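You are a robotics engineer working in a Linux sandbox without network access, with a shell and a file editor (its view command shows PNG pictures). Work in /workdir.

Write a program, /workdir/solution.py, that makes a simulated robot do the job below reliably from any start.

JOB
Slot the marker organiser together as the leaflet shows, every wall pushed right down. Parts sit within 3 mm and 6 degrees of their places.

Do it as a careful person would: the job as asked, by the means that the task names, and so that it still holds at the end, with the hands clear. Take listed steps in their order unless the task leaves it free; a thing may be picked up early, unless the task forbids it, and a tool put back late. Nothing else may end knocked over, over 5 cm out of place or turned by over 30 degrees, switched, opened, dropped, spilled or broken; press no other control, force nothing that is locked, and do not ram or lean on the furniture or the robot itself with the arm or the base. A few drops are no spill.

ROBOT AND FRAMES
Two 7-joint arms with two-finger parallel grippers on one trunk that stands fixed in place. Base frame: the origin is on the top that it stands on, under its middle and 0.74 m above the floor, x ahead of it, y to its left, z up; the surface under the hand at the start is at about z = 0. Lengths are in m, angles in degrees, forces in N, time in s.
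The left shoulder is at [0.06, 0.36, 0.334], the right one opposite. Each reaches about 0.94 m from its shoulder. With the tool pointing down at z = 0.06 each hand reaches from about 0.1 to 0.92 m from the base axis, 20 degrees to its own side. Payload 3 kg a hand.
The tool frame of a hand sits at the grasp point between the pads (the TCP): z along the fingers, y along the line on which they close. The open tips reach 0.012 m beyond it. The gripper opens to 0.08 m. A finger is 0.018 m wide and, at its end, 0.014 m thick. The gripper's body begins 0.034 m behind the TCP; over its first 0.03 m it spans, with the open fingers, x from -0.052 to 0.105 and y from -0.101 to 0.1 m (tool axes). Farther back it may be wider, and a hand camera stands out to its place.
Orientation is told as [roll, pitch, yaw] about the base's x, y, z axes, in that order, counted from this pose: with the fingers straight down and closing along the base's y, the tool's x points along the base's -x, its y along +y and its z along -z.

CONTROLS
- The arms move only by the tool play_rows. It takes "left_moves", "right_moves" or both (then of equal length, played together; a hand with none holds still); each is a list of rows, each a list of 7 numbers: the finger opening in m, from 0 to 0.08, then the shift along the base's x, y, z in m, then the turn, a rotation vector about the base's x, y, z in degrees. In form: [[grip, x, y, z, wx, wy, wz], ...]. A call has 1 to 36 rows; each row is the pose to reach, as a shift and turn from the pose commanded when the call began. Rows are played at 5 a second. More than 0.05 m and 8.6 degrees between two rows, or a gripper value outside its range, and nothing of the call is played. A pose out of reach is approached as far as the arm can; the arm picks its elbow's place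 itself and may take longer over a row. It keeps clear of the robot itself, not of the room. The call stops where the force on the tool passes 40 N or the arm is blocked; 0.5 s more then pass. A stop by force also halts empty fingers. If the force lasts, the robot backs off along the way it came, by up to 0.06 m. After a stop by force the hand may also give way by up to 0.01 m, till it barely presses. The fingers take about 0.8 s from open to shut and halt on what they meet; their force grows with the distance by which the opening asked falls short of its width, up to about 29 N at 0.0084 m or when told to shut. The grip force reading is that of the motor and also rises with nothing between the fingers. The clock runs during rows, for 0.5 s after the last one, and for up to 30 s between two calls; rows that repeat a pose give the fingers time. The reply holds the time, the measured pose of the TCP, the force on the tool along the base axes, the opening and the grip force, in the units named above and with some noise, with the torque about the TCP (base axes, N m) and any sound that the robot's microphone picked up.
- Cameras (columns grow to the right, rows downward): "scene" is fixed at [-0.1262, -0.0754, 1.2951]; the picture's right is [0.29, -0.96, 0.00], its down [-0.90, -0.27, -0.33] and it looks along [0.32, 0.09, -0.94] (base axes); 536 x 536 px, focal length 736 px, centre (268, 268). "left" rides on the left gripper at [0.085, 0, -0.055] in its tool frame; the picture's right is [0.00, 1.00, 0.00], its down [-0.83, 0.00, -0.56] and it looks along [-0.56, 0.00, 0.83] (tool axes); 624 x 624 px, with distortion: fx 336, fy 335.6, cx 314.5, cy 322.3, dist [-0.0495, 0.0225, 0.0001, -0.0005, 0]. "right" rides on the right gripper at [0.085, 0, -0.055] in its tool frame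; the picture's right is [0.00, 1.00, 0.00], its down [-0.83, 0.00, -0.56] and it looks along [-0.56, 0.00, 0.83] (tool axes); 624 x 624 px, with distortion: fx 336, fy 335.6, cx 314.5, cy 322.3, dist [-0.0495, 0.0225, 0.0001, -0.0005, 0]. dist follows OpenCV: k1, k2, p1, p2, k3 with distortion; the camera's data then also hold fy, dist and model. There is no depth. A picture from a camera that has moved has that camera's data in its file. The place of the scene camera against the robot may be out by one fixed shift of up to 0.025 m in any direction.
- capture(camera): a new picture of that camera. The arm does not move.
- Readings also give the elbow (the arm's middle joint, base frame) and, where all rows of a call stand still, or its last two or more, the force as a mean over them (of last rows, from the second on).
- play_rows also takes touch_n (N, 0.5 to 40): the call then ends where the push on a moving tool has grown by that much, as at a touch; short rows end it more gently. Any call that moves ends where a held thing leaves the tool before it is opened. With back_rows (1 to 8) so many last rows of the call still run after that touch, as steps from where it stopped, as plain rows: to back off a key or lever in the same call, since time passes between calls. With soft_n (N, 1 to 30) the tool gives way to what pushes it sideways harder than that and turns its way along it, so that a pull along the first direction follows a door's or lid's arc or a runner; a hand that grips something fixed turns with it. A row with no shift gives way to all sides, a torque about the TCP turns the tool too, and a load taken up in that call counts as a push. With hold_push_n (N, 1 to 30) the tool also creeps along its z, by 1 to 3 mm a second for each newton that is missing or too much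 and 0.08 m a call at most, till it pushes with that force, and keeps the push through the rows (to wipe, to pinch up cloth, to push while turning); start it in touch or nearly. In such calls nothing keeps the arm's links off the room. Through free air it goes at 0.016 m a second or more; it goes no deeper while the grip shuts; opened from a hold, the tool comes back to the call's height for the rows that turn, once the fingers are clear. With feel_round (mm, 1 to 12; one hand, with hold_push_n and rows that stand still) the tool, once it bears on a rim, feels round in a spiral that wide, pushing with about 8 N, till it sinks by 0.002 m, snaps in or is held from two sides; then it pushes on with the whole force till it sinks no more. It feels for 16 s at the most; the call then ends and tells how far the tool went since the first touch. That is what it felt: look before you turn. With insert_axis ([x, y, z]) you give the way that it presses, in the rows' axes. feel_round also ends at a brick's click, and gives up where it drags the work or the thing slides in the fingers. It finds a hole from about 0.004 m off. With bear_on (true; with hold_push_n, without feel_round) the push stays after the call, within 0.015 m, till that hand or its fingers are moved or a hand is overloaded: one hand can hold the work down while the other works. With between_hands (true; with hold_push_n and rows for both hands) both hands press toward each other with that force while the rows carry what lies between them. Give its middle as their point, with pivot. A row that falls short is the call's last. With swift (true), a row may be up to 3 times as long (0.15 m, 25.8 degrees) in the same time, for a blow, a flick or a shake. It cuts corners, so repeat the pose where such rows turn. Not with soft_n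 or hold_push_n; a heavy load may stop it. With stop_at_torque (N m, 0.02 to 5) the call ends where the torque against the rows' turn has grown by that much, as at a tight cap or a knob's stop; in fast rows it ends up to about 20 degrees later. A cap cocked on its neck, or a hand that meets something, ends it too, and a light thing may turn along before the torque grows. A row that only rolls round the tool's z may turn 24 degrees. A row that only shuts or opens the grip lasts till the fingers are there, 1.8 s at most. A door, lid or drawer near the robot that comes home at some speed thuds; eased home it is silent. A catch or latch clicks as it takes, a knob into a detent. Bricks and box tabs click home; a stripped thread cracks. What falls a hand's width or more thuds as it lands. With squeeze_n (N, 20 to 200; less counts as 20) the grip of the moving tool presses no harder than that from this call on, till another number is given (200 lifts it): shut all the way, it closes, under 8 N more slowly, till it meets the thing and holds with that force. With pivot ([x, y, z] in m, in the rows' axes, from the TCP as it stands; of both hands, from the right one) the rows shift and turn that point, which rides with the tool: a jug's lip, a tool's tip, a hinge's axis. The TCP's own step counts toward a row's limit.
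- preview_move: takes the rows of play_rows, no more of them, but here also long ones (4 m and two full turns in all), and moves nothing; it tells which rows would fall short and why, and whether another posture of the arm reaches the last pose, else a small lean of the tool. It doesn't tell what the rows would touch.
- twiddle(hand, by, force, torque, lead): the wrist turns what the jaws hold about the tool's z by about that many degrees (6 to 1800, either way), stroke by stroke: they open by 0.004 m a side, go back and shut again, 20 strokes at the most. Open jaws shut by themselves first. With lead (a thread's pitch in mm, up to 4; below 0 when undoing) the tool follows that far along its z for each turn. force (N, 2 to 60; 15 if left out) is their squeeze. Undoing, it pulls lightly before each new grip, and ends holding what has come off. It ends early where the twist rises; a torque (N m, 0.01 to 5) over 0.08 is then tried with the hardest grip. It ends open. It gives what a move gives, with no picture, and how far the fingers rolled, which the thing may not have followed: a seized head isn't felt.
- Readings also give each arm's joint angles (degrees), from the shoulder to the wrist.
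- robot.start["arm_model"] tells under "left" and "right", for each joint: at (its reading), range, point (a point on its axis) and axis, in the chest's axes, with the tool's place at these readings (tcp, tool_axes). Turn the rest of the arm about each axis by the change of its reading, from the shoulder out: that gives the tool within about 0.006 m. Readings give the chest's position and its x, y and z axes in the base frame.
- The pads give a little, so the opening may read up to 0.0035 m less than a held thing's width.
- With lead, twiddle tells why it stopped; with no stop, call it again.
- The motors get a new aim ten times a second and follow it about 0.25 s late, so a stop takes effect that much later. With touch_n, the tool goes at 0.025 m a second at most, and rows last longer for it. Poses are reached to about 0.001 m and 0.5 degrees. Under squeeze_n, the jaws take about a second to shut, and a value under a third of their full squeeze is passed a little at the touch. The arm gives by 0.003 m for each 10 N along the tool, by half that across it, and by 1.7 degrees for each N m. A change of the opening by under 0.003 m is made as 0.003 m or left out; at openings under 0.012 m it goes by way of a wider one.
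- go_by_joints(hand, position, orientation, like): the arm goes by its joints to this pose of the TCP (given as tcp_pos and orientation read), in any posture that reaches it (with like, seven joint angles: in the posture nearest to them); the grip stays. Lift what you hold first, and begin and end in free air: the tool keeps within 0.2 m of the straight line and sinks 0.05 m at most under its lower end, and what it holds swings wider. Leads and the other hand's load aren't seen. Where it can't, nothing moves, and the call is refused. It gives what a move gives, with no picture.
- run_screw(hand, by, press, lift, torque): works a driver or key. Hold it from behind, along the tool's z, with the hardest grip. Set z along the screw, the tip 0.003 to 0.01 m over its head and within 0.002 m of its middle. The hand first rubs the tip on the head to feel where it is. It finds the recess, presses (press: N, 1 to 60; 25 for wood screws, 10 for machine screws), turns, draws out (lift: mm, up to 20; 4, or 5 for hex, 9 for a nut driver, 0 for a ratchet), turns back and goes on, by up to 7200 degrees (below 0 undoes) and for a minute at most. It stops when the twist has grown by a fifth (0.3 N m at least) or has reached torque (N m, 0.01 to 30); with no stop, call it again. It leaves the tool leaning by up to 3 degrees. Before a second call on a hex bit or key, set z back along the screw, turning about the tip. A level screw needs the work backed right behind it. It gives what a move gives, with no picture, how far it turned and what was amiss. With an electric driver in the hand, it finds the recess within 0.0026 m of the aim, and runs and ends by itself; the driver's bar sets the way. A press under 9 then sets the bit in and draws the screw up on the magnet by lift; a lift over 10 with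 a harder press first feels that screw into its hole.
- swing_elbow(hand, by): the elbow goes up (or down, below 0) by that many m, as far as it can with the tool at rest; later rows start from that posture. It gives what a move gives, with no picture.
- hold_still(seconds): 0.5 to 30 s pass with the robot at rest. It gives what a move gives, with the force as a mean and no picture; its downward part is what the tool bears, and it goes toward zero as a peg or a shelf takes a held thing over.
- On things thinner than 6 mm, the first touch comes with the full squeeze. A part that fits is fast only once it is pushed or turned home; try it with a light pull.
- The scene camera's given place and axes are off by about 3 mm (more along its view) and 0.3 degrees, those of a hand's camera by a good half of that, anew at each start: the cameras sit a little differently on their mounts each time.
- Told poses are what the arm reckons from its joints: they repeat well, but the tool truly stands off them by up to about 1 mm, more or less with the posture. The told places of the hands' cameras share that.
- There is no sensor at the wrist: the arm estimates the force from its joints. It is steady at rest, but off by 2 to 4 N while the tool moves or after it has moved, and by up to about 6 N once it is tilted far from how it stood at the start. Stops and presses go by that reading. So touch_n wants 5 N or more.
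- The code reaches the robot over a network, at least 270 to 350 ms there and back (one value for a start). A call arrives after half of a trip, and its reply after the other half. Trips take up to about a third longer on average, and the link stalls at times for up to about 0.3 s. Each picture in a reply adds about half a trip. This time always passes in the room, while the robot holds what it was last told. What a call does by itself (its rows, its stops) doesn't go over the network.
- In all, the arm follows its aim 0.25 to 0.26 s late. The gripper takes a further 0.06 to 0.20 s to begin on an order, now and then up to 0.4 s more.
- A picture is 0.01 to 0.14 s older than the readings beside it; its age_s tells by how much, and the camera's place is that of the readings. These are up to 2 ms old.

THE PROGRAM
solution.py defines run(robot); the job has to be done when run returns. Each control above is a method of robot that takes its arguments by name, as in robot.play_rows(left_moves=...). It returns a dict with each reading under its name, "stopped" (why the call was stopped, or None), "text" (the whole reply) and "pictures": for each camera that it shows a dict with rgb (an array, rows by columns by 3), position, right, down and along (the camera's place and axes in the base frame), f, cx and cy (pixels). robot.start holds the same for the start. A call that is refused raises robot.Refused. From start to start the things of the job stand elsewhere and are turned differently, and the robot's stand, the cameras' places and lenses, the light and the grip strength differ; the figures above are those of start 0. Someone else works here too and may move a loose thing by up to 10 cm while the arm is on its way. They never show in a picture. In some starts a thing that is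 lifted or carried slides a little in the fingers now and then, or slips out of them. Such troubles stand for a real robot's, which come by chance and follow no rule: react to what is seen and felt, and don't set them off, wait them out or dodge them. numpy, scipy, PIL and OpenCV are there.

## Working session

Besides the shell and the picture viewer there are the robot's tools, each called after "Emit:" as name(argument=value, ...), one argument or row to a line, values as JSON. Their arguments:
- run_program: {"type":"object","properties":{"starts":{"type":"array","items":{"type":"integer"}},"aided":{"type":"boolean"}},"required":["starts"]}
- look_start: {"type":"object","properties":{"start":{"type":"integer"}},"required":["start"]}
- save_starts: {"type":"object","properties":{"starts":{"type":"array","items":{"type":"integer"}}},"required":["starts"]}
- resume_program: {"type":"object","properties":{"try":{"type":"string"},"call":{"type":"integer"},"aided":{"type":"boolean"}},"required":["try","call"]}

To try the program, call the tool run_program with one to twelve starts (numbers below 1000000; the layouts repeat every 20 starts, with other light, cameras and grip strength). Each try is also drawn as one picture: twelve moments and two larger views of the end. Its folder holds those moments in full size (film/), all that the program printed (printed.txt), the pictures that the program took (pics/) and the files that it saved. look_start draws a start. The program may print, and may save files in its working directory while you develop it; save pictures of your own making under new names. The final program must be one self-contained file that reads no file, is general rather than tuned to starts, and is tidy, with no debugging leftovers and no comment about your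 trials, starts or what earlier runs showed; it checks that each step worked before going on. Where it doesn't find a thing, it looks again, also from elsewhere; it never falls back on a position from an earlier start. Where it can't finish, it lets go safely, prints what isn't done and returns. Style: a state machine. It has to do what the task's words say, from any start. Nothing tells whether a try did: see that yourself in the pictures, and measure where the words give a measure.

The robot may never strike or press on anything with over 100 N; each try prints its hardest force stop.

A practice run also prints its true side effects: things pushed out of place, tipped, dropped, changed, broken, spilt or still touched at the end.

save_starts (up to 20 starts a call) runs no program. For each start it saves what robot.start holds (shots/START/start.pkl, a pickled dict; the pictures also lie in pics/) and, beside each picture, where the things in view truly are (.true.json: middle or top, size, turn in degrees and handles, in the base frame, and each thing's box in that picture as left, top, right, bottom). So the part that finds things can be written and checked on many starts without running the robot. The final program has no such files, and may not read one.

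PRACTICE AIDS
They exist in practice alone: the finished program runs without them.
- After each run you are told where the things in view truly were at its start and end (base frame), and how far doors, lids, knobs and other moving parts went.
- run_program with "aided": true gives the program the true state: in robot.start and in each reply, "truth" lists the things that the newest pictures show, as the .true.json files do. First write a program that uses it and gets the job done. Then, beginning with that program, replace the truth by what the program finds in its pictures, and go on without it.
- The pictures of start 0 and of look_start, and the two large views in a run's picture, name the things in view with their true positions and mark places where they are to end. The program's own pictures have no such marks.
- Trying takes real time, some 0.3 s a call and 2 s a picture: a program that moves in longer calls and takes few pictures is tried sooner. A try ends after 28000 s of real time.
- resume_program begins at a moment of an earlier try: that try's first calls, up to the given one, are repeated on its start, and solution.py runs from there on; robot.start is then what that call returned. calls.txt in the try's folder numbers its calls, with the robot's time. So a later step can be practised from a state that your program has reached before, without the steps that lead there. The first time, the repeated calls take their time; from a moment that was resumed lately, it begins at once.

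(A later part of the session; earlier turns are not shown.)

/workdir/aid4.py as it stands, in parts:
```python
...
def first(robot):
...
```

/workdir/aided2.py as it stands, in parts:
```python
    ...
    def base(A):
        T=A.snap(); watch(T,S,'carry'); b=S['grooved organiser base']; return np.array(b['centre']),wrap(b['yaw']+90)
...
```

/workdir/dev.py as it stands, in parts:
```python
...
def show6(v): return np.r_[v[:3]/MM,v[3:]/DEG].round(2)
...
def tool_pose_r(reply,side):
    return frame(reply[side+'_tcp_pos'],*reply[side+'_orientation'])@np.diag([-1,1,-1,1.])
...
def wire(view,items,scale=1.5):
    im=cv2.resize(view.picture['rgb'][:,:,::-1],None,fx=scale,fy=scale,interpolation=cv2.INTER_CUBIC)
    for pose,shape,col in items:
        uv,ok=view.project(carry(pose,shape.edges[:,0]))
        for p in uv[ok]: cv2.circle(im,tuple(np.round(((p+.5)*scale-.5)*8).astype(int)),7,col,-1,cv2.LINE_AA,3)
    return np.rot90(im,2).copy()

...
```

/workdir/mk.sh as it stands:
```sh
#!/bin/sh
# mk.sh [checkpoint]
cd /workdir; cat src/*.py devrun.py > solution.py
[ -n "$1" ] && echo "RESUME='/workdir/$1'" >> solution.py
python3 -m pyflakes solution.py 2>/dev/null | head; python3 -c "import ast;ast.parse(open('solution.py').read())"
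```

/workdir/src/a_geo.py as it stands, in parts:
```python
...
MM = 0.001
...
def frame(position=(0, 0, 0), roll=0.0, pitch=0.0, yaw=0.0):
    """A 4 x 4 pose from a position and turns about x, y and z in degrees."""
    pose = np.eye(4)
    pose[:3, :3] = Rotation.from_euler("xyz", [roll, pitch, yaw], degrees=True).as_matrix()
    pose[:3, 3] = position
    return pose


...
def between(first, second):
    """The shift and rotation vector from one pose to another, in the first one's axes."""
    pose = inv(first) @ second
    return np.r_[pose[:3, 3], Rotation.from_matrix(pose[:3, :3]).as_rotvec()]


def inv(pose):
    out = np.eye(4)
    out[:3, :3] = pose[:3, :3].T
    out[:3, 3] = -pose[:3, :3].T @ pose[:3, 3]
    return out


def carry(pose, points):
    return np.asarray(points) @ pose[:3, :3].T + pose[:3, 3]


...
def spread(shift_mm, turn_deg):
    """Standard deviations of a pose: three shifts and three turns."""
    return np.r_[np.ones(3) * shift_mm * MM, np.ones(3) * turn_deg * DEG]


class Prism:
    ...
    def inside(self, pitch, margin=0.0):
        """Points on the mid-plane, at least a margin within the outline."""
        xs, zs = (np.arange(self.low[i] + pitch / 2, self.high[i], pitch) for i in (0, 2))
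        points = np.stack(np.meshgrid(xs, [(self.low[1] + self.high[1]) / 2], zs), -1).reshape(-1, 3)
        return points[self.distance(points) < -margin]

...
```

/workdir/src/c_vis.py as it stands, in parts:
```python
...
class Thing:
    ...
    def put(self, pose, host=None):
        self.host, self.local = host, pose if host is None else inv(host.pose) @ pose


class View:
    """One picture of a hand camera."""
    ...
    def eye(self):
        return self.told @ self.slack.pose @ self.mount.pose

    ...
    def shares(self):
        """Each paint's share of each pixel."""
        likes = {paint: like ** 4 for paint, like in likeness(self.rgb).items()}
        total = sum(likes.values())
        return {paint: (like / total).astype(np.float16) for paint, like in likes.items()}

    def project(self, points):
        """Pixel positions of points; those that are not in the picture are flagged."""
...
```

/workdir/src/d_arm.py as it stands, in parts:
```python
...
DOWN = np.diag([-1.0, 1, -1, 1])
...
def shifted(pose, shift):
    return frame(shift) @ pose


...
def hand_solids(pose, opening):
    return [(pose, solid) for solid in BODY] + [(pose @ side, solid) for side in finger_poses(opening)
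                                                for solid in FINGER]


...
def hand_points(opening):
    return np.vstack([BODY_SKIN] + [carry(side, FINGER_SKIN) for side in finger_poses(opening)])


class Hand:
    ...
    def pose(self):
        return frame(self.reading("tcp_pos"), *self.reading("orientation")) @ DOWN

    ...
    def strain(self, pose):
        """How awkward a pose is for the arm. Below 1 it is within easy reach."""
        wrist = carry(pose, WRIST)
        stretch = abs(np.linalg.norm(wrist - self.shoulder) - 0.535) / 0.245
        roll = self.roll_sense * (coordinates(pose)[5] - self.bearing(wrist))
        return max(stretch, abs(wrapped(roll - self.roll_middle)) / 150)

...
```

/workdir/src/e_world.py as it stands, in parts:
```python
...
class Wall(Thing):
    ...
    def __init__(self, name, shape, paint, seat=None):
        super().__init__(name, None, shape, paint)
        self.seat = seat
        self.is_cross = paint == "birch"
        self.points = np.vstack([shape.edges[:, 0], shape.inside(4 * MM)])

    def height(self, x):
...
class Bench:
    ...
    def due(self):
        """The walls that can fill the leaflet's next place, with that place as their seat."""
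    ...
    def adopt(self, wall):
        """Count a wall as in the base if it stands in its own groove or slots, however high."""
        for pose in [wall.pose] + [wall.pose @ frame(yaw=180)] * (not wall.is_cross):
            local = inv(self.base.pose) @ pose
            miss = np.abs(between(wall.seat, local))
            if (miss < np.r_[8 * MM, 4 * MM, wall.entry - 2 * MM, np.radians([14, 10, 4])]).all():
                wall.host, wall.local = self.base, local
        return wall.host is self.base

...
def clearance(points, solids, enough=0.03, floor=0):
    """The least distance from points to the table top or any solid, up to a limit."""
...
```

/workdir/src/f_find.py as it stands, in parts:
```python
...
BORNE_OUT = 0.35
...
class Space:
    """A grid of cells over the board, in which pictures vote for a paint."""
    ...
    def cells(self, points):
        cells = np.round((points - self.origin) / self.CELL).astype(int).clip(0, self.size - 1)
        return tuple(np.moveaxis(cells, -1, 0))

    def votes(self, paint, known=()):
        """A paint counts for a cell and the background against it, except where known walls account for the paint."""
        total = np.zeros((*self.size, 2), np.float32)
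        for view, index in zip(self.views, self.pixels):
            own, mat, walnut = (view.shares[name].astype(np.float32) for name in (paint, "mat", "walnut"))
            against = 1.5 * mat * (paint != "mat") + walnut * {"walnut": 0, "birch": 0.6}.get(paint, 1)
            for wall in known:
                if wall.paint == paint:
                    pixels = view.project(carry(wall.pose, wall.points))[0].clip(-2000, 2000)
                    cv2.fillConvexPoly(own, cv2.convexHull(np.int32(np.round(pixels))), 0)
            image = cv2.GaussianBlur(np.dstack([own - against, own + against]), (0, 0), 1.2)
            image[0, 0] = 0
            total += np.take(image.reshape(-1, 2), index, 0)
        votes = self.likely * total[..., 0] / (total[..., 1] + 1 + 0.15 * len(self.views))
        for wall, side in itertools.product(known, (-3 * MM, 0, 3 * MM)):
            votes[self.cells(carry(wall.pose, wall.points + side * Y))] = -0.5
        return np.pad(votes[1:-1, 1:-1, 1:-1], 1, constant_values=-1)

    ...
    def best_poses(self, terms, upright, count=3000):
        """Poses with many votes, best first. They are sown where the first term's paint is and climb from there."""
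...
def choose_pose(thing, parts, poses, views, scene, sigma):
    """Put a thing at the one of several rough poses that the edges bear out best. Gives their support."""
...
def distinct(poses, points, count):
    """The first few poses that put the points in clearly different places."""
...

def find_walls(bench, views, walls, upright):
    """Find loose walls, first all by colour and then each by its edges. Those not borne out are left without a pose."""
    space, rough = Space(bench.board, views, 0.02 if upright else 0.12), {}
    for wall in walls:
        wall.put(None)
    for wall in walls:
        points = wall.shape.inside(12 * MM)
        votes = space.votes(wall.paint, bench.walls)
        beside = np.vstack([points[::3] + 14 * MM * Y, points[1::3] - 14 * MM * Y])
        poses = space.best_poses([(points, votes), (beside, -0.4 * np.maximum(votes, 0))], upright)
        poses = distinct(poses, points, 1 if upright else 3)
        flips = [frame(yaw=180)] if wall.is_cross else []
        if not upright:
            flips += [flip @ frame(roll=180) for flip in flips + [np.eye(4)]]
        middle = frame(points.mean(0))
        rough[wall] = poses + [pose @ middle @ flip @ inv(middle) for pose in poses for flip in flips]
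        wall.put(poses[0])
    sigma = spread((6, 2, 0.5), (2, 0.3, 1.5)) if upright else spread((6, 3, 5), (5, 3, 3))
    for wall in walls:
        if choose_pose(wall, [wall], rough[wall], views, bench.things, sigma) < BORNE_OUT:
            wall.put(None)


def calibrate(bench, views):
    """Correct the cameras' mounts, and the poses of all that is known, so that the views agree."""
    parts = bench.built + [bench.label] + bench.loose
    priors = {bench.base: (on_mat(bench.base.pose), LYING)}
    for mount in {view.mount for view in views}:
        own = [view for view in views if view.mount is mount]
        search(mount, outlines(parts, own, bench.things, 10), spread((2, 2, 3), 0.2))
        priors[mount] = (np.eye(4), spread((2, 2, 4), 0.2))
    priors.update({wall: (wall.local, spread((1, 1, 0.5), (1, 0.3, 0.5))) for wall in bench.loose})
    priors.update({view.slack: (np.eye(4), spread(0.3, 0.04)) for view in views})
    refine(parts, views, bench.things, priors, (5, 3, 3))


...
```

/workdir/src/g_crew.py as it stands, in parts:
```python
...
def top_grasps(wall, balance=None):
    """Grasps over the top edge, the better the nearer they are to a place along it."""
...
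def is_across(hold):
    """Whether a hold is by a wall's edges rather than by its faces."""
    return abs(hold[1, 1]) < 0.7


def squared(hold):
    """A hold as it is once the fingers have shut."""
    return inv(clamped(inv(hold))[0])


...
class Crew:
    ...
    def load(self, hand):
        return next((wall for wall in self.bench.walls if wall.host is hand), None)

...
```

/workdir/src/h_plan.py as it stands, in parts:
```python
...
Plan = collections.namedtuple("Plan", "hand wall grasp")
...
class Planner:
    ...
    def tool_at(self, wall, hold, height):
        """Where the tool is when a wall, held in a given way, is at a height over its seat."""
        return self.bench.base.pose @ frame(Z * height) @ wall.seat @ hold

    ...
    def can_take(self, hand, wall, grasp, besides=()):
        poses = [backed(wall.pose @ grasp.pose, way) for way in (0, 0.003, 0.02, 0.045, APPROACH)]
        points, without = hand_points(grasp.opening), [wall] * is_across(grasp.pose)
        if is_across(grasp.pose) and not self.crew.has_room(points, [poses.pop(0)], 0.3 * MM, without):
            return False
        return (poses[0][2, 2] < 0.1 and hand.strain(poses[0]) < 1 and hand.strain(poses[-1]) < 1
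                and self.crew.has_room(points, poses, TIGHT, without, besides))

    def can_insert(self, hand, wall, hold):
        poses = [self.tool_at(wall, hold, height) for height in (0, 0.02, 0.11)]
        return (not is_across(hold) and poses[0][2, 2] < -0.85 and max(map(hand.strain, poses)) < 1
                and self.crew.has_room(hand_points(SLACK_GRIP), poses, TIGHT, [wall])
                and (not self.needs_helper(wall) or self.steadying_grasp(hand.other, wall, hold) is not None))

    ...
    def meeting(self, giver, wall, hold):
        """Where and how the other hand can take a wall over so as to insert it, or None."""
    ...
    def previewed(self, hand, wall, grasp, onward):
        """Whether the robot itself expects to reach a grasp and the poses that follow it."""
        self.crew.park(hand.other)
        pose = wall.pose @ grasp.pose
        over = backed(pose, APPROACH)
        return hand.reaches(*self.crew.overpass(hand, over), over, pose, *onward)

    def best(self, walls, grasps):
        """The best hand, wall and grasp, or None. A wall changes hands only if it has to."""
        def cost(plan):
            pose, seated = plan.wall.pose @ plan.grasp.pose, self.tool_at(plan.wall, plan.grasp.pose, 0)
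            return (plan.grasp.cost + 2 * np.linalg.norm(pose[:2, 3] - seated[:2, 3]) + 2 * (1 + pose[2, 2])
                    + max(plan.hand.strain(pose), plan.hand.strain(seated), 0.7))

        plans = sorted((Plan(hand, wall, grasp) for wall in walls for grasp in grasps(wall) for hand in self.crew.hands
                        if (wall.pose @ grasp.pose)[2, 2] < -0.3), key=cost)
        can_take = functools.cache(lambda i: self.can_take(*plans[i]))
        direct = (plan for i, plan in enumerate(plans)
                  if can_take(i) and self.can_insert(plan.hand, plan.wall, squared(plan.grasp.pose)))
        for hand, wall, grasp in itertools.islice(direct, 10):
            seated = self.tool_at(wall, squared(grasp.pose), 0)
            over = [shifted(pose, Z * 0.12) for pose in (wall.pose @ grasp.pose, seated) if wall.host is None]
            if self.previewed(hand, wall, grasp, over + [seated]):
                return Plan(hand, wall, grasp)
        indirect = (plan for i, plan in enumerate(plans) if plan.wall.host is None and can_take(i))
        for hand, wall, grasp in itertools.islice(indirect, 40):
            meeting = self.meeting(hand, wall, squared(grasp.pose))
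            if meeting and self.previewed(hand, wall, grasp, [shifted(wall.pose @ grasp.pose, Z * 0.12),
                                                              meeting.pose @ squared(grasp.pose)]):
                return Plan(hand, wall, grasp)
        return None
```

```bash
cd /workdir && cat dev.py tools.py my/t_find.py; ls runs/029_start43 | head -80
```

```text
import sys,glob,pickle,time
sys.path.insert(0,'/workdir')
for f in sorted(glob.glob('/workdir/src/*.py')): exec(compile(open(f).read(),f,'exec'))
from tools import load
def draw(view,outlines,out=None,scale=2,crop=None):
    im=cv2.resize(view.picture['rgb'][:,:,::-1],None,fx=scale,fy=scale,interpolation=cv2.INTER_CUBIC)
    for o in outlines:
        if not o.count or o.view is not view: continue
        f,m=o.match(np.zeros(o.count),1.5)
        for p,n,ff,mm in zip(o.pixels,o.normal,f,m):
            q=(p+0.5)*scale-0.5
            cv2.circle(im,tuple(np.round(q*8).astype(int)),10,(0,255,0) if ff>0.25 else (0,0,255),-1,cv2.LINE_AA,3)
    im=np.rot90(im,2).copy()
    if out: cv2.imwrite(out,im)
    return im
np.set_printoptions(precision=2,suppress=True,linewidth=200)
def show6(v): return np.r_[v[:3]/MM,v[3:]/DEG].round(2)
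def dview(d,mounts):
    side=d.get('side'); v=View(d['pic'],mounts[side],getattr(mounts[side],'tint',DAYLIGHT)); r=d['reply']
    v.screens=[x for s in ('left','right') for x in hand_solids(tool_pose_r(r,s),r[s+'_gripper_width'])]
    return v
def tool_pose_r(reply,side):
    return frame(reply[side+'_tcp_pos'],*reply[side+'_orientation'])@np.diag([-1,1,-1,1.])
def from_truth(t):
    n=t['name']; c=t['centre']
    if 'base' in n: return Thing('base',frame([c[0],c[1],0.009],yaw=t['yaw']+90),base_plate(),'walnut')
    if 'cross' in n: return Thing('cross',frame([c[0],c[1],t['foot_top_z'][0]],yaw=t['yaw']),cross_wall(),'birch')
    if 'long' in n: k=n.split()[0]; return Thing(k,frame([c[0],c[1],t['foot_top_z'][0]],yaw=t['yaw']),long_wall(HEIGHTS[k]),k)
def wire(view,items,scale=1.5):
    im=cv2.resize(view.picture['rgb'][:,:,::-1],None,fx=scale,fy=scale,interpolation=cv2.INTER_CUBIC)
    for pose,shape,col in items:
        uv,ok=view.project(carry(pose,shape.edges[:,0]))
        for p in uv[ok]: cv2.circle(im,tuple(np.round(((p+.5)*scale-.5)*8).astype(int)),7,col,-1,cv2.LINE_AA,3)
    return np.rot90(im,2).copy()

def setup(D):
    mounts={s:Thing('m',np.eye(4)) for s in('left','right')}; V=lambda n:dview(load(f'{D}/{n}.pkl'),mounts)
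    B=Bench(); tops=[V('left_top'),V('right_top')]; B.set_board(*find_board(tops))
    for v in tops: v.mount.tint=DAYLIGHT*colour_cast(v,B.board)
    T={}
    for n in ('left_top','right_top'):
        for t in load(f'{D}/{n}.pkl')['truth']: T[(t['name'],tuple(t['centre']))]=t
    return B,mounts,V,list(T.values())
import pickle,numpy as np,cv2
def load(p):
    d=pickle.load(open(p,'rb'))
    if 'png' in d['pic']: d['pic']['rgb']=cv2.imdecode(d['pic']['png'],1)
    return d
def proj(pic,P):
    P=np.asarray(P,float); d=P-pic['position']
    x=d@pic['right']; y=d@pic['down']; z=d@pic['along']
    x=x/z; y=y/z
    k=pic.get('dist')
    if k is not None:
        r2=x*x+y*y; q=1+k[0]*r2+k[1]*r2*r2+k[4]*r2**3
        x,y=x*q+2*k[2]*x*y+k[3]*(r2+2*x*x), y*q+k[2]*(r2+2*y*y)+2*k[3]*x*y
    return np.stack([pic['f']*x+pic['cx'],pic.get('fy',pic['f'])*y+pic['cy']],-1)
def rect(pic,o,u,v,ur,vr,s=5,grid=10):
    a=np.arange(ur[0]*s,ur[1]*s)/s/1000; b=np.arange(vr[1]*s,vr[0]*s,-1)/s/1000
    P=np.array(o)+a[None,:,None]*np.array(u)+b[:,None,None]*np.array(v)
    uv=proj(pic,P).astype(np.float32)
    im=cv2.remap(pic['rgb'][:,:,::-1],uv[...,0],uv[...,1],cv2.INTER_CUBIC)
    if grid:
        for g in range(int(np.ceil(ur[0]/grid))*grid,ur[1],grid):
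            c=int((g-ur[0])*s); cv2.line(im,(c,0),(c,10),(255,255,255),1); cv2.putText(im,str(g),(c-10,22),0,0.35,(255,255,255),1)
            for h in range(int(np.ceil(vr[0]/grid))*grid,vr[1],grid): cv2.circle(im,(c,int((vr[1]-h)*s)),1,(255,255,255),-1)
        for g in range(int(np.ceil(vr[0]/grid))*grid,vr[1],grid):
            c=int((vr[1]-g)*s); cv2.putText(im,str(g),(0,c+3),0,0.35,(255,255,255),1)
    return im
def sheet(D,names,cols=3,out='my/c.png',scale=1.0):
    ims=[]
    for n in names:
        im=np.rot90(load(f'{D}/{n}.pkl')['pic']['rgb'][:,:,::-1],2).copy()
        if scale!=1: im=cv2.resize(im,None,fx=scale,fy=scale,interpolation=cv2.INTER_AREA)
        cv2.putText(im,n,(5,18),0,0.6,(0,0,255),2); ims.append(im)
    while len(ims)%cols: ims.append(ims[0]*0)
    cv2.imwrite(out,np.vstack([np.hstack(ims[i:i+cols]) for i in range(0,len(ims),cols)]))
from dev import *
for D in sys.argv[1:]:
    t0=time.time(); B,mounts,V,T=setup(D); tops=[V('left_top'),V('right_top')]; print(D,[t['centre'] for t in T if 'base' in t['name']])
    ok=find_base(B,tops); print('  base',ok,show6(between(np.eye(4),B.base.pose)),np.round(support([B.base,B.label],tops,B.things),2),round(time.time()-t0,1))
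    views=tops+[V(f'{s}_{n}') for s in('left','right') for n in('cal0','cal1','cal2','cal3','end0','end1')]
    calibrate(B,views); print('  base',show6(between(np.eye(4),B.base.pose)),np.round(support([B.base,B.label],views,B.things),2),round(time.time()-t0,1))
    find_walls(B,views,B.long_walls+B.cross_walls,True)
    print('  ',[round(float(w.share),2) for w in B.long_walls+B.cross_walls],round(time.time()-t0,1))
    calibrate(B,views);  print('  base',show6(between(np.eye(4),B.base.pose)),[show6(between(np.eye(4),m.local)) for m in mounts.values()],round(time.time()-t0,1))
    E=[]
    for w in B.walls:
        t=min([t for t in T if w.name in t['name']],key=lambda t:np.linalg.norm(t['centre'][:2]-w.pose[:2,3])); P=from_truth(t).pose
        if not w.is_cross and P[:3,0]@w.pose[:3,0]<0: P=P@frame(yaw=180)
        E.append(np.abs(show6(between(P,w.pose))))
    print('   ',len(E),np.max(E,0))
calls.txt
ck_000_survey.ck
ck_034_look_again.ck
ck_100_choose.ck
film
film.png
log.txt
p004.pkl
p007.pkl
p010.pkl
p012.pkl
p014.pkl
p016.pkl
p018.pkl
p020.pkl
p023.pkl
p025.pkl
p027.pkl
p029.pkl
p031.pkl
p033.pkl
p036.pkl
p038.pkl
p040.pkl
p042.pkl
p045.pkl
p047.pkl
p049.pkl
p052.pkl
p054.pkl
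p056.pkl
p058.pkl
p061.pkl
p063.pkl
p065.pkl
p067.pkl
p070.pkl
p072.pkl
p074.pkl
p077.pkl
p079.pkl
p081.pkl
p083.pkl
p086.pkl
p088.pkl
p090.pkl
p092.pkl
p095.pkl
p097.pkl
p099.pkl
pics
printed.txt
solution.py
```

```bash
cd /workdir && cat >> dev.py <<'E'

class FakeRobot: pass
def ck(path):
    G=globals(); robot=FakeRobot()
    class U(pickle.Unpickler):
        def persistent_load(s,i): return robot if i=='robot' else G[i]
    return U(open(path,'rb')).load()
def jviews(job,D,ns):
    H={h.side:h for h in job.crew.hands}; out=[]
    for n in ns:
        d=load(f'{D}/p{n:03d}.pkl'); h=H[d['side']]; v=View(d['pic'],h.mount,h.tint); r=d['reply']; v.n=n; v.truth=d['truth']
        v.screens=[x for s in ('left','right') for x in hand_solids(tool_pose_r(r,s),r[s+'_gripper_width'])]; out.append(v)
    return out
def pics(D,a,b): return [n for n in range(a,b+1) if glob.glob(f'{D}/p{n:03d}.pkl')]
def wsheet(views,things,cols=3,scale=0.8,out='my/c.png'):
    ims=[]
    for v in views:
        im=wire(v,[(t.pose,t.shape,(0,255,0)) for t in things],scale); cv2.putText(im,str(v.n),(5,18),0,0.6,(0,0,255),2); ims.append(im)
    while len(ims)%cols: ims.append(ims[0]*0)
    cv2.imwrite(out,np.vstack([np.hstack(ims[i:i+cols]) for i in range(0,len(ims),cols)]))
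E
cat > my/t1.py <<'E'
from dev import *
D='runs/029_start43'
for c in ('ck_034_look_again','ck_100_choose'):
    job=ck(f'{D}/{c}.ck'); B=job.bench
    print(c,show6(between(np.eye(4),B.base.pose)))
    for w in B.long_walls+B.cross_walls: print(w.name,None if w.local is None else show6(between(np.eye(4),w.pose)))
job=ck(f'{D}/ck_034_look_again.ck'); B=job.bench
V=jviews(job,D,pics(D,0,34))
for t in V[0].truth+V[1].truth: print(t['name'],t['centre'],t.get('yaw'))
wsheet([V[i] for i in (0,1,6,7,12,13)],B.walls)
E
python3 my/t1.py
```

```text
ck_034_look_again [314.75 -49.83   8.93   0.    -0.01  -0.01]
blue [298.87 172.45   9.23   0.08  -0.17 -90.03]
red [422.93 172.55   8.86  -0.02   0.23  89.85]
orange [236.77 172.66   8.97  -0.16  -0.2   89.96]
yellow [360.85 172.47   9.2   -0.17   0.14 -90.08]
cross wall [ 314.95 -188.21    8.23   -0.08   -0.11   -0.15]
cross wall [ 314.49 -348.45    8.33   -0.11   -0.14 -179.94]
cross wall [ 315.16 -268.36    7.99    0.15   -0.12   -0.03]
cross wall [ 314.85 -308.37    8.17    0.11   -0.04   -0.11]
cross wall None
ck_100_choose [314.79 -50.11   8.89   0.03  -0.06   0.03]
blue [298.76 172.35   8.81  -0.04  -0.07 -89.98]
red [423.   172.54   8.83  -0.02   0.09  89.97]
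orange [236.67 172.46   8.68  -0.1   -0.05  89.99]
yellow [360.93 172.45   8.97  -0.1    0.05 -90.02]
cross wall [ 315.03 -188.44    8.18   -0.03   -0.17   -0.06]
cross wall [ 314.7  -347.65    9.14    0.32    0.34  179.95]
cross wall [ 315.22 -268.4     8.5    -0.15   -0.28   -0.07]
cross wall [ 315.02 -308.02    8.73   -0.06   -0.14   -0.24]
cross wall None
yellow long wall [0.361, 0.172, 0.034] -90.0
orange long wall [0.237, 0.172, 0.041] -90.0
red long wall [0.423, 0.172, 0.048] -90.0
blue long wall [0.299, 0.172, 0.055] -90.0
sloping cross wall [0.315, -0.188, 0.052] 0.0
sloping cross wall [0.315, -0.228, 0.052] -180.0
sloping cross wall [0.315, -0.268, 0.052] 0.0
sloping cross wall [0.315, -0.308, 0.052] 0.0
sloping cross wall [0.315, -0.348, 0.052] -180.0
organiser leaflet [0.629, 0.07, 0.133] -91.0
grooved organiser base [0.315, -0.05, 0.019] -90.0
organiser work board [0.355, -0.05, 0.012] -90.0
yellow long wall [0.361, 0.172, 0.034] -90.0
orange long wall [0.237, 0.172, 0.041] -90.0
red long wall [0.423, 0.172, 0.048] -90.0
blue long wall [0.299, 0.172, 0.055] -90.0
sloping cross wall [0.315, -0.188, 0.052] 0.0
sloping cross wall [0.315, -0.228, 0.052] -180.0
sloping cross wall [0.315, -0.268, 0.052] 0.0
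sloping cross wall [0.315, -0.308, 0.052] 0.0
sloping cross wall [0.315, -0.348, 0.052] -180.0
grooved organiser base [0.315, -0.05, 0.019] -90.0
organiser work board [0.355, -0.05, 0.012] -90.0
organiser leaflet [0.629, 0.07, 0.133] -91.0
```

View /workdir/my/c.png

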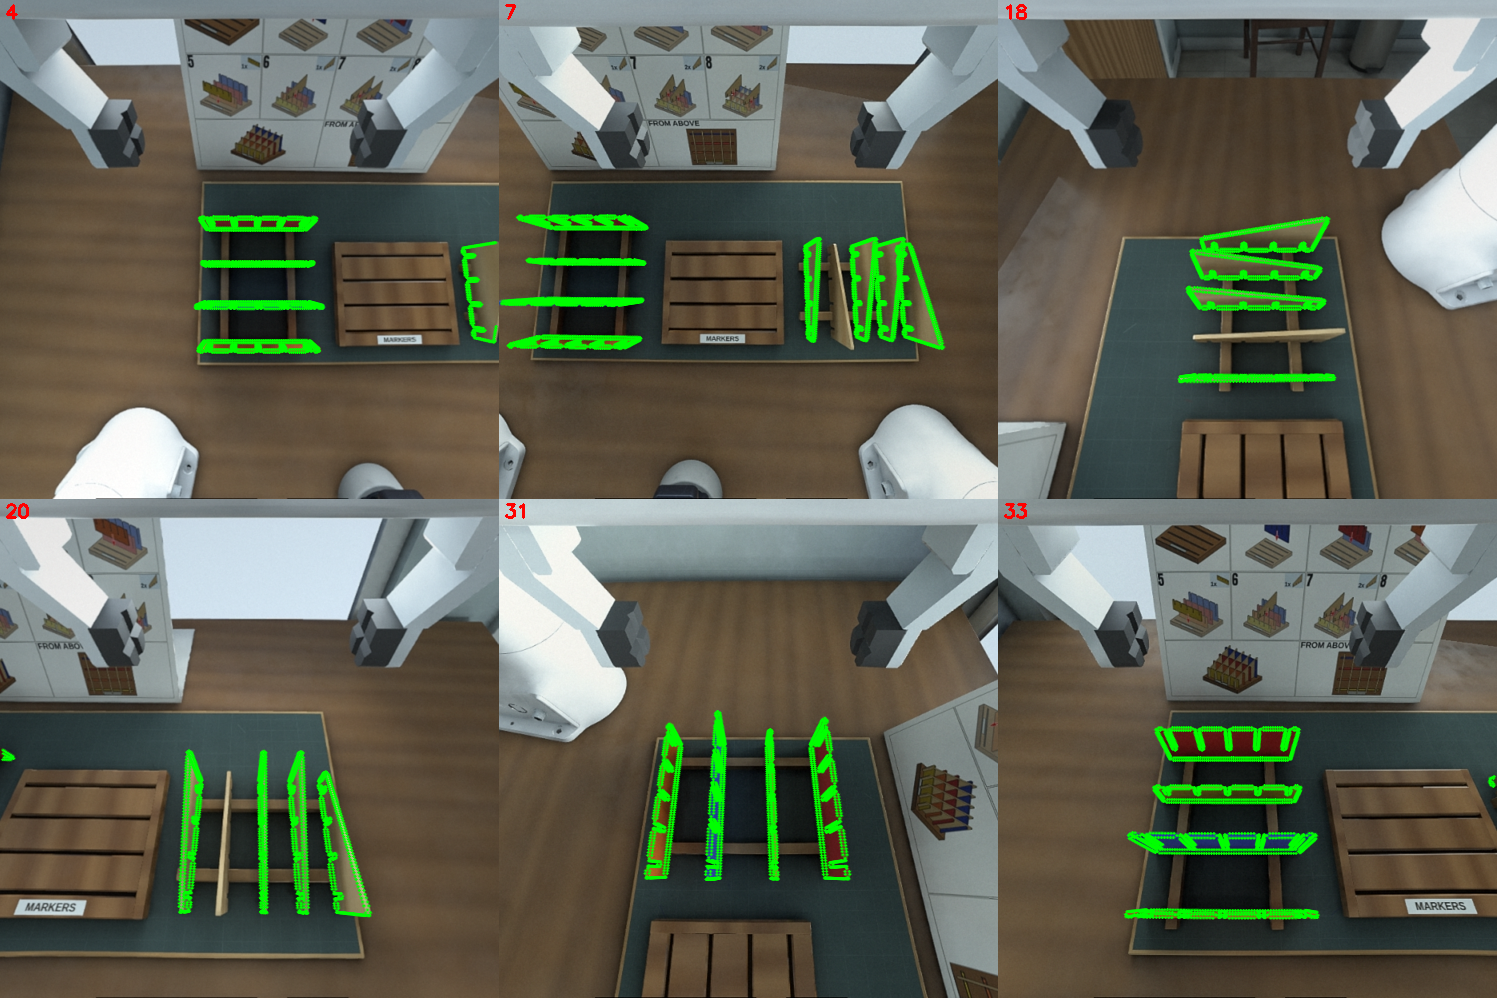

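```bash
cd /workdir && cat > my/t1.py <<'E'
from dev import *
D='runs/029_start43'
job=ck(f'{D}/ck_034_look_again.ck'); B=job.bench
V=jviews(job,D,pics(D,0,34))
S=Space(B.board,V,0.02); w=B.cross_walls[4]; pts=w.shape.inside(12*MM)
for known in ([],B.walls):
    votes=S.votes('birch',known)
    for y in (-.188,-.228,-.268,-.308,-.348):
        P=frame((.315,y,.009),yaw=180*(y in(-.228,-.348))); print(y,[round(float(votes[S.cells(carry(P,pts+d*MM*Y))].mean()),2) for d in(-14,-4,0,4,14)])
beside = np.vstack([pts[::3] + 14 * MM * Y, pts[1::3] - 14 * MM * Y])
terms=[(pts, votes), (beside, -0.4 * np.maximum(votes, 0))]
for k in range(3):
  poses=distinct(S.best_poses(terms,True),pts,4)
  for P in poses: print(show6(between(np.eye(4),P)),sum(v[S.cells(carry(P,p))].mean() for p,v in terms).round(3))
ims=[]
for v in [V[i] for i in (1,6,7)]:
    ims.append(np.rot90(np.uint8(np.dstack([v.shares['mat'],v.shares['birch'],v.shares['walnut']]).astype(float)*255),2))
cv2.imwrite('my/c.png',np.hstack(ims))
E
python3 my/t1.py
```

```text
-0.188 [0.11, 0.43, 0.43, 0.23, -0.14]
-0.228 [0.11, 0.16, 0.22, 0.22, 0.04]
-0.268 [0.06, 0.18, 0.27, 0.15, 0.06]
-0.308 [0.08, 0.26, 0.25, 0.2, 0.06]
-0.348 [0.15, 0.25, 0.29, 0.29, 0.14]
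-0.188 [-0.4, -0.5, -0.5, -0.43, -0.57]
-0.228 [-0.25, -0.11, -0.01, -0.01, -0.26]
-0.268 [-0.33, -0.32, -0.5, -0.37, -0.32]
-0.308 [-0.31, -0.5, -0.5, -0.31, -0.31]
-0.348 [-0.3, -0.29, -0.5, -0.5, -0.26]
[354.93 162.45   9.     0.     0.    89.32] 0.035
[ 304.06 -229.46    9.     -0.     -0.   -179.44] 0.022
[355.77 192.63   9.    -0.    -0.   -91.15] 0.018
[356.25 206.72   9.    -0.    -0.   -90.83] 0.006
[355.57 164.94   9.     0.     0.    89.1 ] 0.035
[ 303.91 -231.64    9.      0.      0.    176.95] 0.026
[355.74 192.01   9.    -0.    -0.   -91.23] 0.018
[355.41 204.19   9.    -0.    -0.   -91.88] 0.006
[355.92 164.86   9.     0.     0.    90.57] 0.035
[355.38 176.91   9.     0.     0.    90.13] 0.035
[ 299.94 -231.78    9.      0.      0.    176.83] 0.024
[355.83 205.24   9.    -0.    -0.   -91.3 ] 0.006
```

View /workdir/my/c.png

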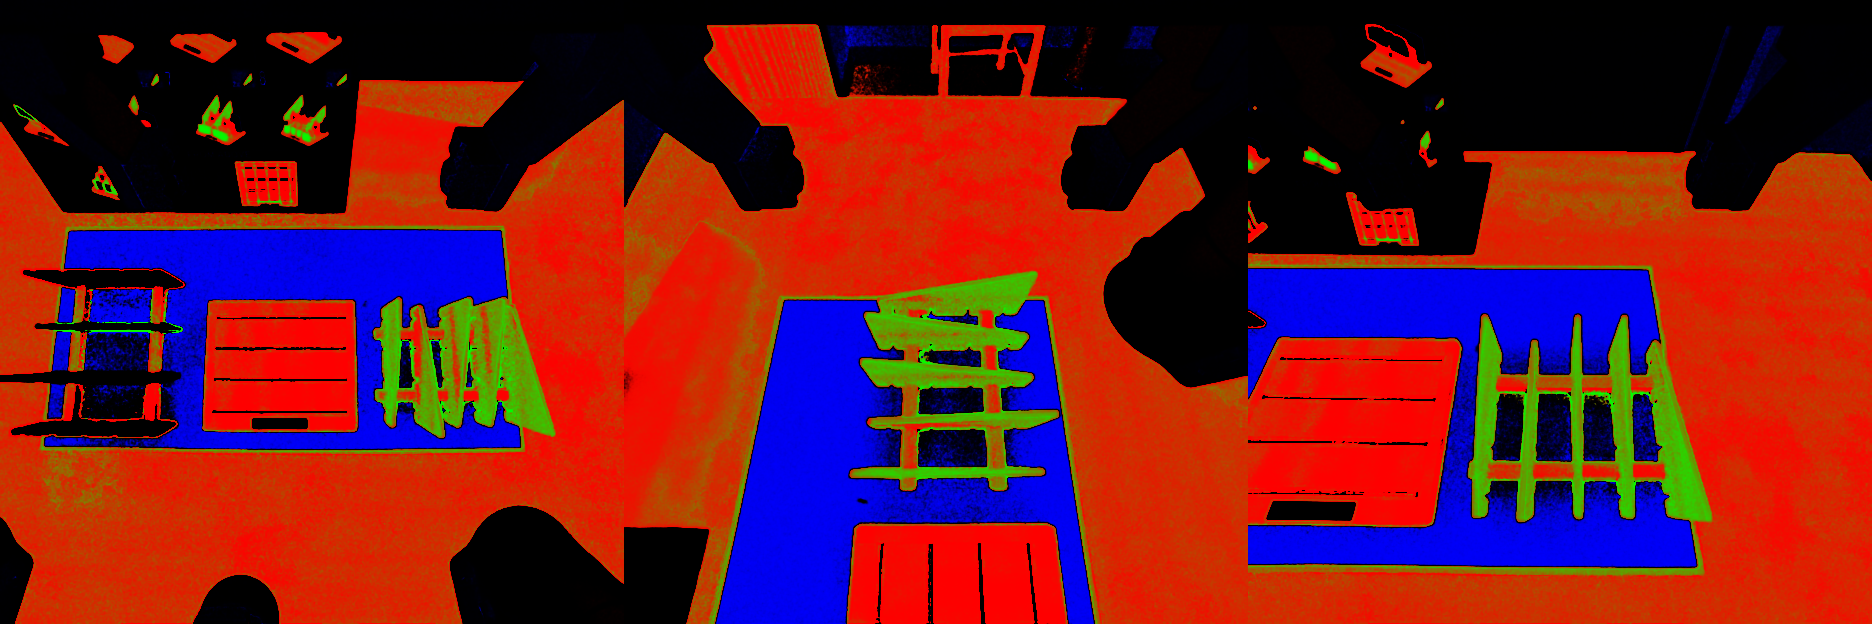

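```bash
cd /workdir && python3 - <<'E'
import re
p='src/f_find.py'; s=open(p).read()
old=s[s.index("            for wall in known:\n                if wall.paint == paint:"):s.index("            image[0, 0] = 0")]
new='''            image = np.dstack([own - against, own + against])
            for wall in known:
                if wall.paint == paint:
                    pixels = view.project(carry(wall.pose, wall.points))[0].clip(-2000, 2000)
                    cv2.fillConvexPoly(image, cv2.convexHull(np.int32(np.round(pixels))), (0, 0))
            image = cv2.GaussianBlur(image, (0, 0), 1.2)
'''
s=s.replace(old,new)
s=s.replace("""except where known walls account for the paint.""","""except where known walls account for it.""")
s=s.replace("poses = distinct(poses, points, 1 if upright else 3)","poses = distinct(poses, points, 1 if upright and len(walls) > 4 else 3)")
open(p,'w').write(s)
p='src/g_crew.py'; s=open(p).read()
s=s.replace("return abs(hold[1, 1]) < 0.7","return bool(abs(hold[1, 1]) < 0.7)")
open(p,'w').write(s)
E
python3 my/t1.py
```

```text
-0.188 [0.11, 0.43, 0.43, 0.23, -0.14]
-0.228 [0.11, 0.16, 0.22, 0.22, 0.04]
-0.268 [0.06, 0.18, 0.27, 0.15, 0.06]
-0.308 [0.08, 0.26, 0.25, 0.2, 0.06]
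-0.348 [0.15, 0.25, 0.29, 0.29, 0.14]
-0.188 [-0.27, -0.5, -0.5, -0.26, -0.5]
-0.228 [-0.14, 0.0, 0.11, 0.11, -0.15]
-0.268 [-0.18, -0.11, -0.5, -0.17, -0.16]
-0.308 [-0.16, -0.5, -0.5, -0.1, -0.15]
-0.348 [-0.12, -0.09, -0.5, -0.5, -0.1]
[ 311.76 -228.96    9.      0.      0.    178.07] 0.127
[ 299.99 -229.7     9.      0.      0.    178.65] 0.134
[ 303.99 -230.07    9.      0.      0.    178.63] 0.129
[ 318.76 -228.25    9.     -0.     -0.   -179.74] 0.105
```

```bash
cd /workdir && python3 - <<'E'
p='src/f_find.py'; s=open(p).read()
old=s[s.index("def find_walls("):s.index("def calibrate(")]
new='''def rough_poses(space, wall, known, upright, count):
    """Poses at which a wall's paint forms a thin sheet, each with the ways round that look alike."""
    points = wall.shape.inside(12 * MM)
    votes = space.votes(wall.paint, known)
    beside = np.vstack([points[::3] + 14 * MM * Y, points[1::3] - 14 * MM * Y])
    poses = distinct(space.best_poses([(points, votes), (beside, -0.4 * np.maximum(votes, 0))], upright), points, count)
    flips = [np.eye(4)] + [frame(yaw=180)] * wall.is_cross
    flips += [flip @ frame(roll=180) for flip in flips if not upright]
    middle = frame(points.mean(0))
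    return [pose @ middle @ flip @ inv(middle) for pose in poses for flip in flips]


def find_walls(bench, views, walls, upright):
    """Find loose walls, first all by colour and then each by its edges. Those not borne out are left without a pose."""
    space = Space(bench.board, views, 0.02 if upright else 0.12)
    sigma = spread((6, 2, 0.5), (2, 0.3, 1.5)) if upright else spread((6, 3, 5), (5, 3, 3))
    for wall in walls:
        wall.put(None)
    for count in (1 if upright else 2, 4):
        rough = {}
        for wall in [wall for wall in walls if wall.local is None]:
            rough[wall] = rough_poses(space, wall, bench.walls, upright, count)
            wall.put(rough[wall][0])
        for wall, poses in rough.items():
            if choose_pose(wall, [wall], poses, views, bench.things, sigma) < BORNE_OUT:
                wall.put(None)


'''
s=s.replace(old,new)
open(p,'w').write(s)
E
./mk.sh
```

```text
(no output)
```

Emit:
run_program(
  starts=[43],
  aided=true,
)

```text
start 43: the program ran to its end; ended at 589 s after 146 calls; force stops 0; side effects: none; picture: runs/030_start43/film.png
truly, at the start (base frame, m): yellow long wall middle [0.361, 0.172, 0.034], turned -90.0 degrees; orange long wall middle [0.237, 0.172, 0.041], turned -90.0 degrees; red long wall middle [0.423, 0.172, 0.048], turned -90.0 degrees; blue long wall middle [0.299, 0.172, 0.055], turned -90.0 degrees; sloping cross wall middle [0.315, -0.188, 0.052], turned 0.0 degrees; sloping cross wall middle [0.315, -0.228, 0.052], turned -180.0 degrees; sloping cross wall middle [0.315, -0.268, 0.052], turned 0.0 degrees; sloping cross wall middle [0.315, -0.308, 0.052], turned 0.0 degrees; sloping cross wall middle [0.315, -0.348, 0.052], turned -180.0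 degrees; organiser leaflet middle [0.629, 0.07, 0.133], turned -91.0 degrees; organiser work board middle [0.355, -0.05, 0.012], turned -90.0 degrees; grooved organiser base middle [0.315, -0.05, 0.019], turned -90.0 degrees
truly, at the end (base frame, m): yellow long wall middle [0.361, 0.172, 0.034], turned -90.0 degrees; orange long wall middle [0.237, 0.172, 0.041], turned -90.0 degrees; red long wall middle [0.423, 0.172, 0.048], turned -90.0 degrees; blue long wall middle [0.299, 0.172, 0.055], turned -90.0 degrees; sloping cross wall middle [0.315, -0.188, 0.052], turned 0.0 degrees; sloping cross wall middle [0.315, -0.228, 0.052], turned -180.0 degrees; sloping cross wall middle [0.315, -0.268, 0.052], turned 0.0 degrees; sloping cross wall middle [0.315, -0.308, 0.052], turned 0.0 degrees; sloping cross wall middle [0.315, -0.348, 0.052], turned -180.0 degrees
 [34 choose: there is no way to take the blue] recover look_again [50 choose: there is no way to take the blue] recover look_again [66 choose: there is no way to take the blue] recover look_again [82 choose: there is no way to take the blue] recover look_again [98 choose: there is no way to take the blue] recover look_again [114 choose: there is no way to take the blue] recover look_again [130 choose: there is no way to take the blue] recover look_again [146 choose: there is no way to take the blue] recover finish
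```

```bash
cd /workdir && cat > my/t1.py <<'E'
from dev import *
D='runs/030_start43'
job=ck(f'{D}/ck_034_choose.ck'); B=job.bench; P=job.planner; C=job.crew
w=B.due()[0]
print([show6(between(np.eye(4),x.pose)) for x in B.walls+B.rails])
for h in C.hands:
  for g in top_grasps(w)[:2]:
    pose=w.pose@g.pose
    print(h.side,show6(between(np.eye(4),pose@DOWN)),h.strain(pose),P.can_take(h,w,g),P.can_insert(h,w,squared(g.pose)),squared(g.pose).round(3),g.pose.round(3))
    for t in B.things+[B.board,B.leaflet]: 
        c=clearance(carry(pose,hand_points(g.opening)),[(t.pose,t.shape)])
        if c<0.01: print('  ',t.name,c)
E
python3 my/t1.py
```

```text
[array([298.81, 172.4 ,   9.34,   0.07,  -0.11, -90.02]), array([422.9 , 172.5 ,   8.95,  -0.02,   0.17,  89.89]), array([236.69, 172.56,   9.01,  -0.17,  -0.17,  90.  ]), array([360.74, 172.29,   9.36,  -0.3 ,   0.22, -90.05]), array([ 314.92, -188.3 ,    8.27,   -0.15,   -0.15,   -0.16]), array([ 315.06, -268.38,    7.95,    0.12,   -0.11,   -0.03]), array([ 314.56, -348.39,    8.46,   -0.01,   -0.2 , -179.91]), array([ 314.87, -308.32,    8.21,    0.08,   -0.03,   -0.1 ]), array([ 314.66, -228.26,    8.16,   -0.14,    0.1 , -179.99]), array([298.81, 172.4 ,   9.34,   0.07,  -0.11, -90.02]), array([298.81, 172.4 ,   9.34,   0.07,  -0.11, -90.02]), array([ 314.92, -188.3 ,    8.27,   -0.15,   -0.15,   -0.16]), array([ 314.92, -188.3 ,    8.27,   -0.15,   -0.15,   -0.16])]
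left [298.65 172.43  89.34   0.07  -0.11 -90.02] 0.9367752006607344 True False [[-1.    0.    0.    0.  ]
 [ 0.    1.    0.    0.  ]
 [ 0.    0.   -1.    0.08]
 [ 0.    0.    0.    1.  ]] [[-1.    0.    0.    0.  ]
 [ 0.    1.    0.    0.  ]
 [ 0.    0.   -1.    0.08]
 [ 0.    0.    0.    1.  ]]
   blue 0.006999999999999897
left [298.65 172.43  89.34  -0.11  -0.07  89.98] 1.1545079507246885 False True [[ 1.   -0.    0.    0.  ]
 [-0.   -1.    0.    0.  ]
 [ 0.    0.   -1.    0.08]
 [ 0.    0.    0.    1.  ]] [[ 1.   -0.    0.    0.  ]
 [-0.   -1.    0.    0.  ]
 [ 0.    0.   -1.    0.08]
 [ 0.    0.    0.    1.  ]]
   blue 0.006999999999999897
right [298.65 172.43  89.34   0.07  -0.11 -90.02] 1.0605423446006716 False True [[-1.    0.    0.    0.  ]
 [ 0.    1.    0.    0.  ]
 [ 0.    0.   -1.    0.08]
 [ 0.    0.    0.    1.  ]] [[-1.    0.    0.    0.  ]
 [ 0.    1.    0.    0.  ]
 [ 0.    0.   -1.    0.08]
 [ 0.    0.    0.    1.  ]]
   blue 0.006999999999999897
right [298.65 172.43  89.34  -0.11  -0.07  89.98] 0.20249711376910695 True False [[ 1.   -0.    0.    0.  ]
 [-0.   -1.    0.    0.  ]
 [ 0.    0.   -1.    0.08]
 [ 0.    0.    0.    1.  ]] [[ 1.   -0.    0.    0.  ]
 [-0.   -1.    0.    0.  ]
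 [ 0.    0.   -1.    0.08]
 [ 0.    0.    0.    1.  ]]
   blue 0.006999999999999897
```

```bash
cd /workdir && python3 - <<'E'
p='src/h_plan.py'; s=open(p).read()
old=s[s.index("    def best(self, walls, grasps):"):]
new='''    def options(self, walls, grasps):
        """Each hand, wall and grasp, with each way round that the wall may go in; the most promising first."""
        options = []
        for wall, hand in itertools.product(walls, self.crew.hands):
            for grasp, way in itertools.product(grasps(wall), wall.ways_round if wall.host is None else [np.eye(4)]):
                pose, seated = wall.pose @ grasp.pose, self.tool_at(wall, way @ grasp.pose, 0)
                if pose[2, 2] < -0.3 and hand.strain(pose) < 1:
                    cost = (grasp.cost + 2 * np.linalg.norm(pose[:2, 3] - seated[:2, 3]) + 2 * (1 + pose[2, 2])
                            + max(hand.strain(pose), hand.strain(seated), 0.7) - 0.1 * pose[:3, 0] @ seated[:3, 0])
                    options.append((cost, hand, wall, grasp, way))
        return [option[1:] for option in sorted(options, key=lambda option: option[0])]

    def best(self, walls, grasps):
        """The best plan to take one of the walls, or None. A wall changes hands only if it has to."""
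        options = self.options(walls, grasps)
        can_take = functools.cache(lambda i: self.can_take(*options[i][:3]))
        for direct, patience in ((True, 10), (False, 60)):
            for i, (hand, wall, grasp, way) in enumerate(options):
                hold = squared(way @ grasp.pose)
                if not patience or not can_take(i) or (not self.can_insert(hand, wall, hold) if direct else wall.host):
                    continue
                patience -= 1
                if direct:
                    onward = [self.tool_at(wall, hold, height) for height in (0.12, 0)]
                elif meeting := self.meeting(hand, wall, hold):
                    onward = [meeting.pose @ hold]
                else:
                    continue
                if self.previewed(hand, wall, grasp, [shifted(wall.pose @ grasp.pose, Z * 0.12), *onward]):
                    wall.local = wall.local @ way
                    return Plan(hand, wall, grasp._replace(pose=way @ grasp.pose))
        return None
'''
s=s.replace(old,new)
open(p,'w').write(s)
p='src/e_world.py'; s=open(p).read()
s=s.replace('''        self.is_cross = paint == "birch"
''','''        self.is_cross = paint == "birch"
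        self.ways_round = [np.eye(4)] + [frame(yaw=180)] * (not self.is_cross)
''')
s=s.replace('''        for pose in [wall.pose] + [wall.pose @ frame(yaw=180)] * (not wall.is_cross):
''','''        for pose in [wall.pose @ way for way in wall.ways_round]:
''')
open(p,'w').write(s)
E
./mk.sh
```

```text
(no output)
```

Emit:
run_program(
  starts=[43],
  aided=true,
)

```text
start 43: the program ran to its end; ended at 487 s after 267 calls; force stops 0; side effects: none; picture: runs/031_start43/film.png
truly, at the start (base frame, m): yellow long wall middle [0.361, 0.172, 0.034], turned -90.0 degrees; orange long wall middle [0.237, 0.172, 0.041], turned -90.0 degrees; red long wall middle [0.423, 0.172, 0.048], turned -90.0 degrees; blue long wall middle [0.299, 0.172, 0.055], turned -90.0 degrees; sloping cross wall middle [0.315, -0.188, 0.052], turned 0.0 degrees; sloping cross wall middle [0.315, -0.228, 0.052], turned -180.0 degrees; sloping cross wall middle [0.315, -0.268, 0.052], turned 0.0 degrees; sloping cross wall middle [0.315, -0.308, 0.052], turned 0.0 degrees; sloping cross wall middle [0.315, -0.348, 0.052], turned -180.0 degrees; organiser leaflet middle [0.629, 0.07, 0.133], turned -91.0 degrees; organiser work board middle [0.355, -0.05, 0.012], turned -90.0 degrees; grooved organiser base middle [0.315, -0.05, 0.019], turned -90.0 degrees
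truly, at the end (base frame, m): yellow long wall middle [0.255, -0.051, 0.048], turned -90.0 degrees; orange long wall middle [0.295, -0.05, 0.053], turned -90.0 degrees; red long wall middle [0.335, -0.05, 0.06], turned -90.0 degrees; blue long wall middle [0.375, -0.05, 0.067], turned -90.0 degrees; sloping cross wall middle [0.315, -0.188, 0.052], turned 0.0 degrees; sloping cross wall middle [0.315, -0.228, 0.052], turned -180.0 degrees; sloping cross wall middle [0.315, -0.268, 0.052], turned 0.0 degrees; sloping cross wall middle [0.315, -0.308, 0.052], turned 0.0 degrees; sloping cross wall middle [0.315, -0.348, 0.052], turned -180.0 degrees
 Rb Lr Ro Lo* Lo* Lo* Ry [214 insert: stopped in row 5 (left hand): the arm was blocked (forearm on somethin] recover look_again [221 insert: stopped in row 5 (left hand): the arm was blocked (forearm on somethin] recover look_again [228 insert: stopped in row 5 (left hand): the arm was blocked (forearm on somethin] recover look_again [235 insert: stopped in row 5 (left hand): the arm was blocked; the commanded pose ] recover look_again [242 insert: stopped in row 5 (left hand): the arm was blocked; the commanded pose ] recover look_again [249 insert: stopped in row 5 (left hand): the arm was blocked (forearm on somethin] recover look_again [256 insert: stopped in row 6 (left hand): the arm was blocked (forearm on somethin] recover look_again [263 insert: stopped in row 6 (left hand): the arm was blocked (forearm on somethin] recover finish
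```

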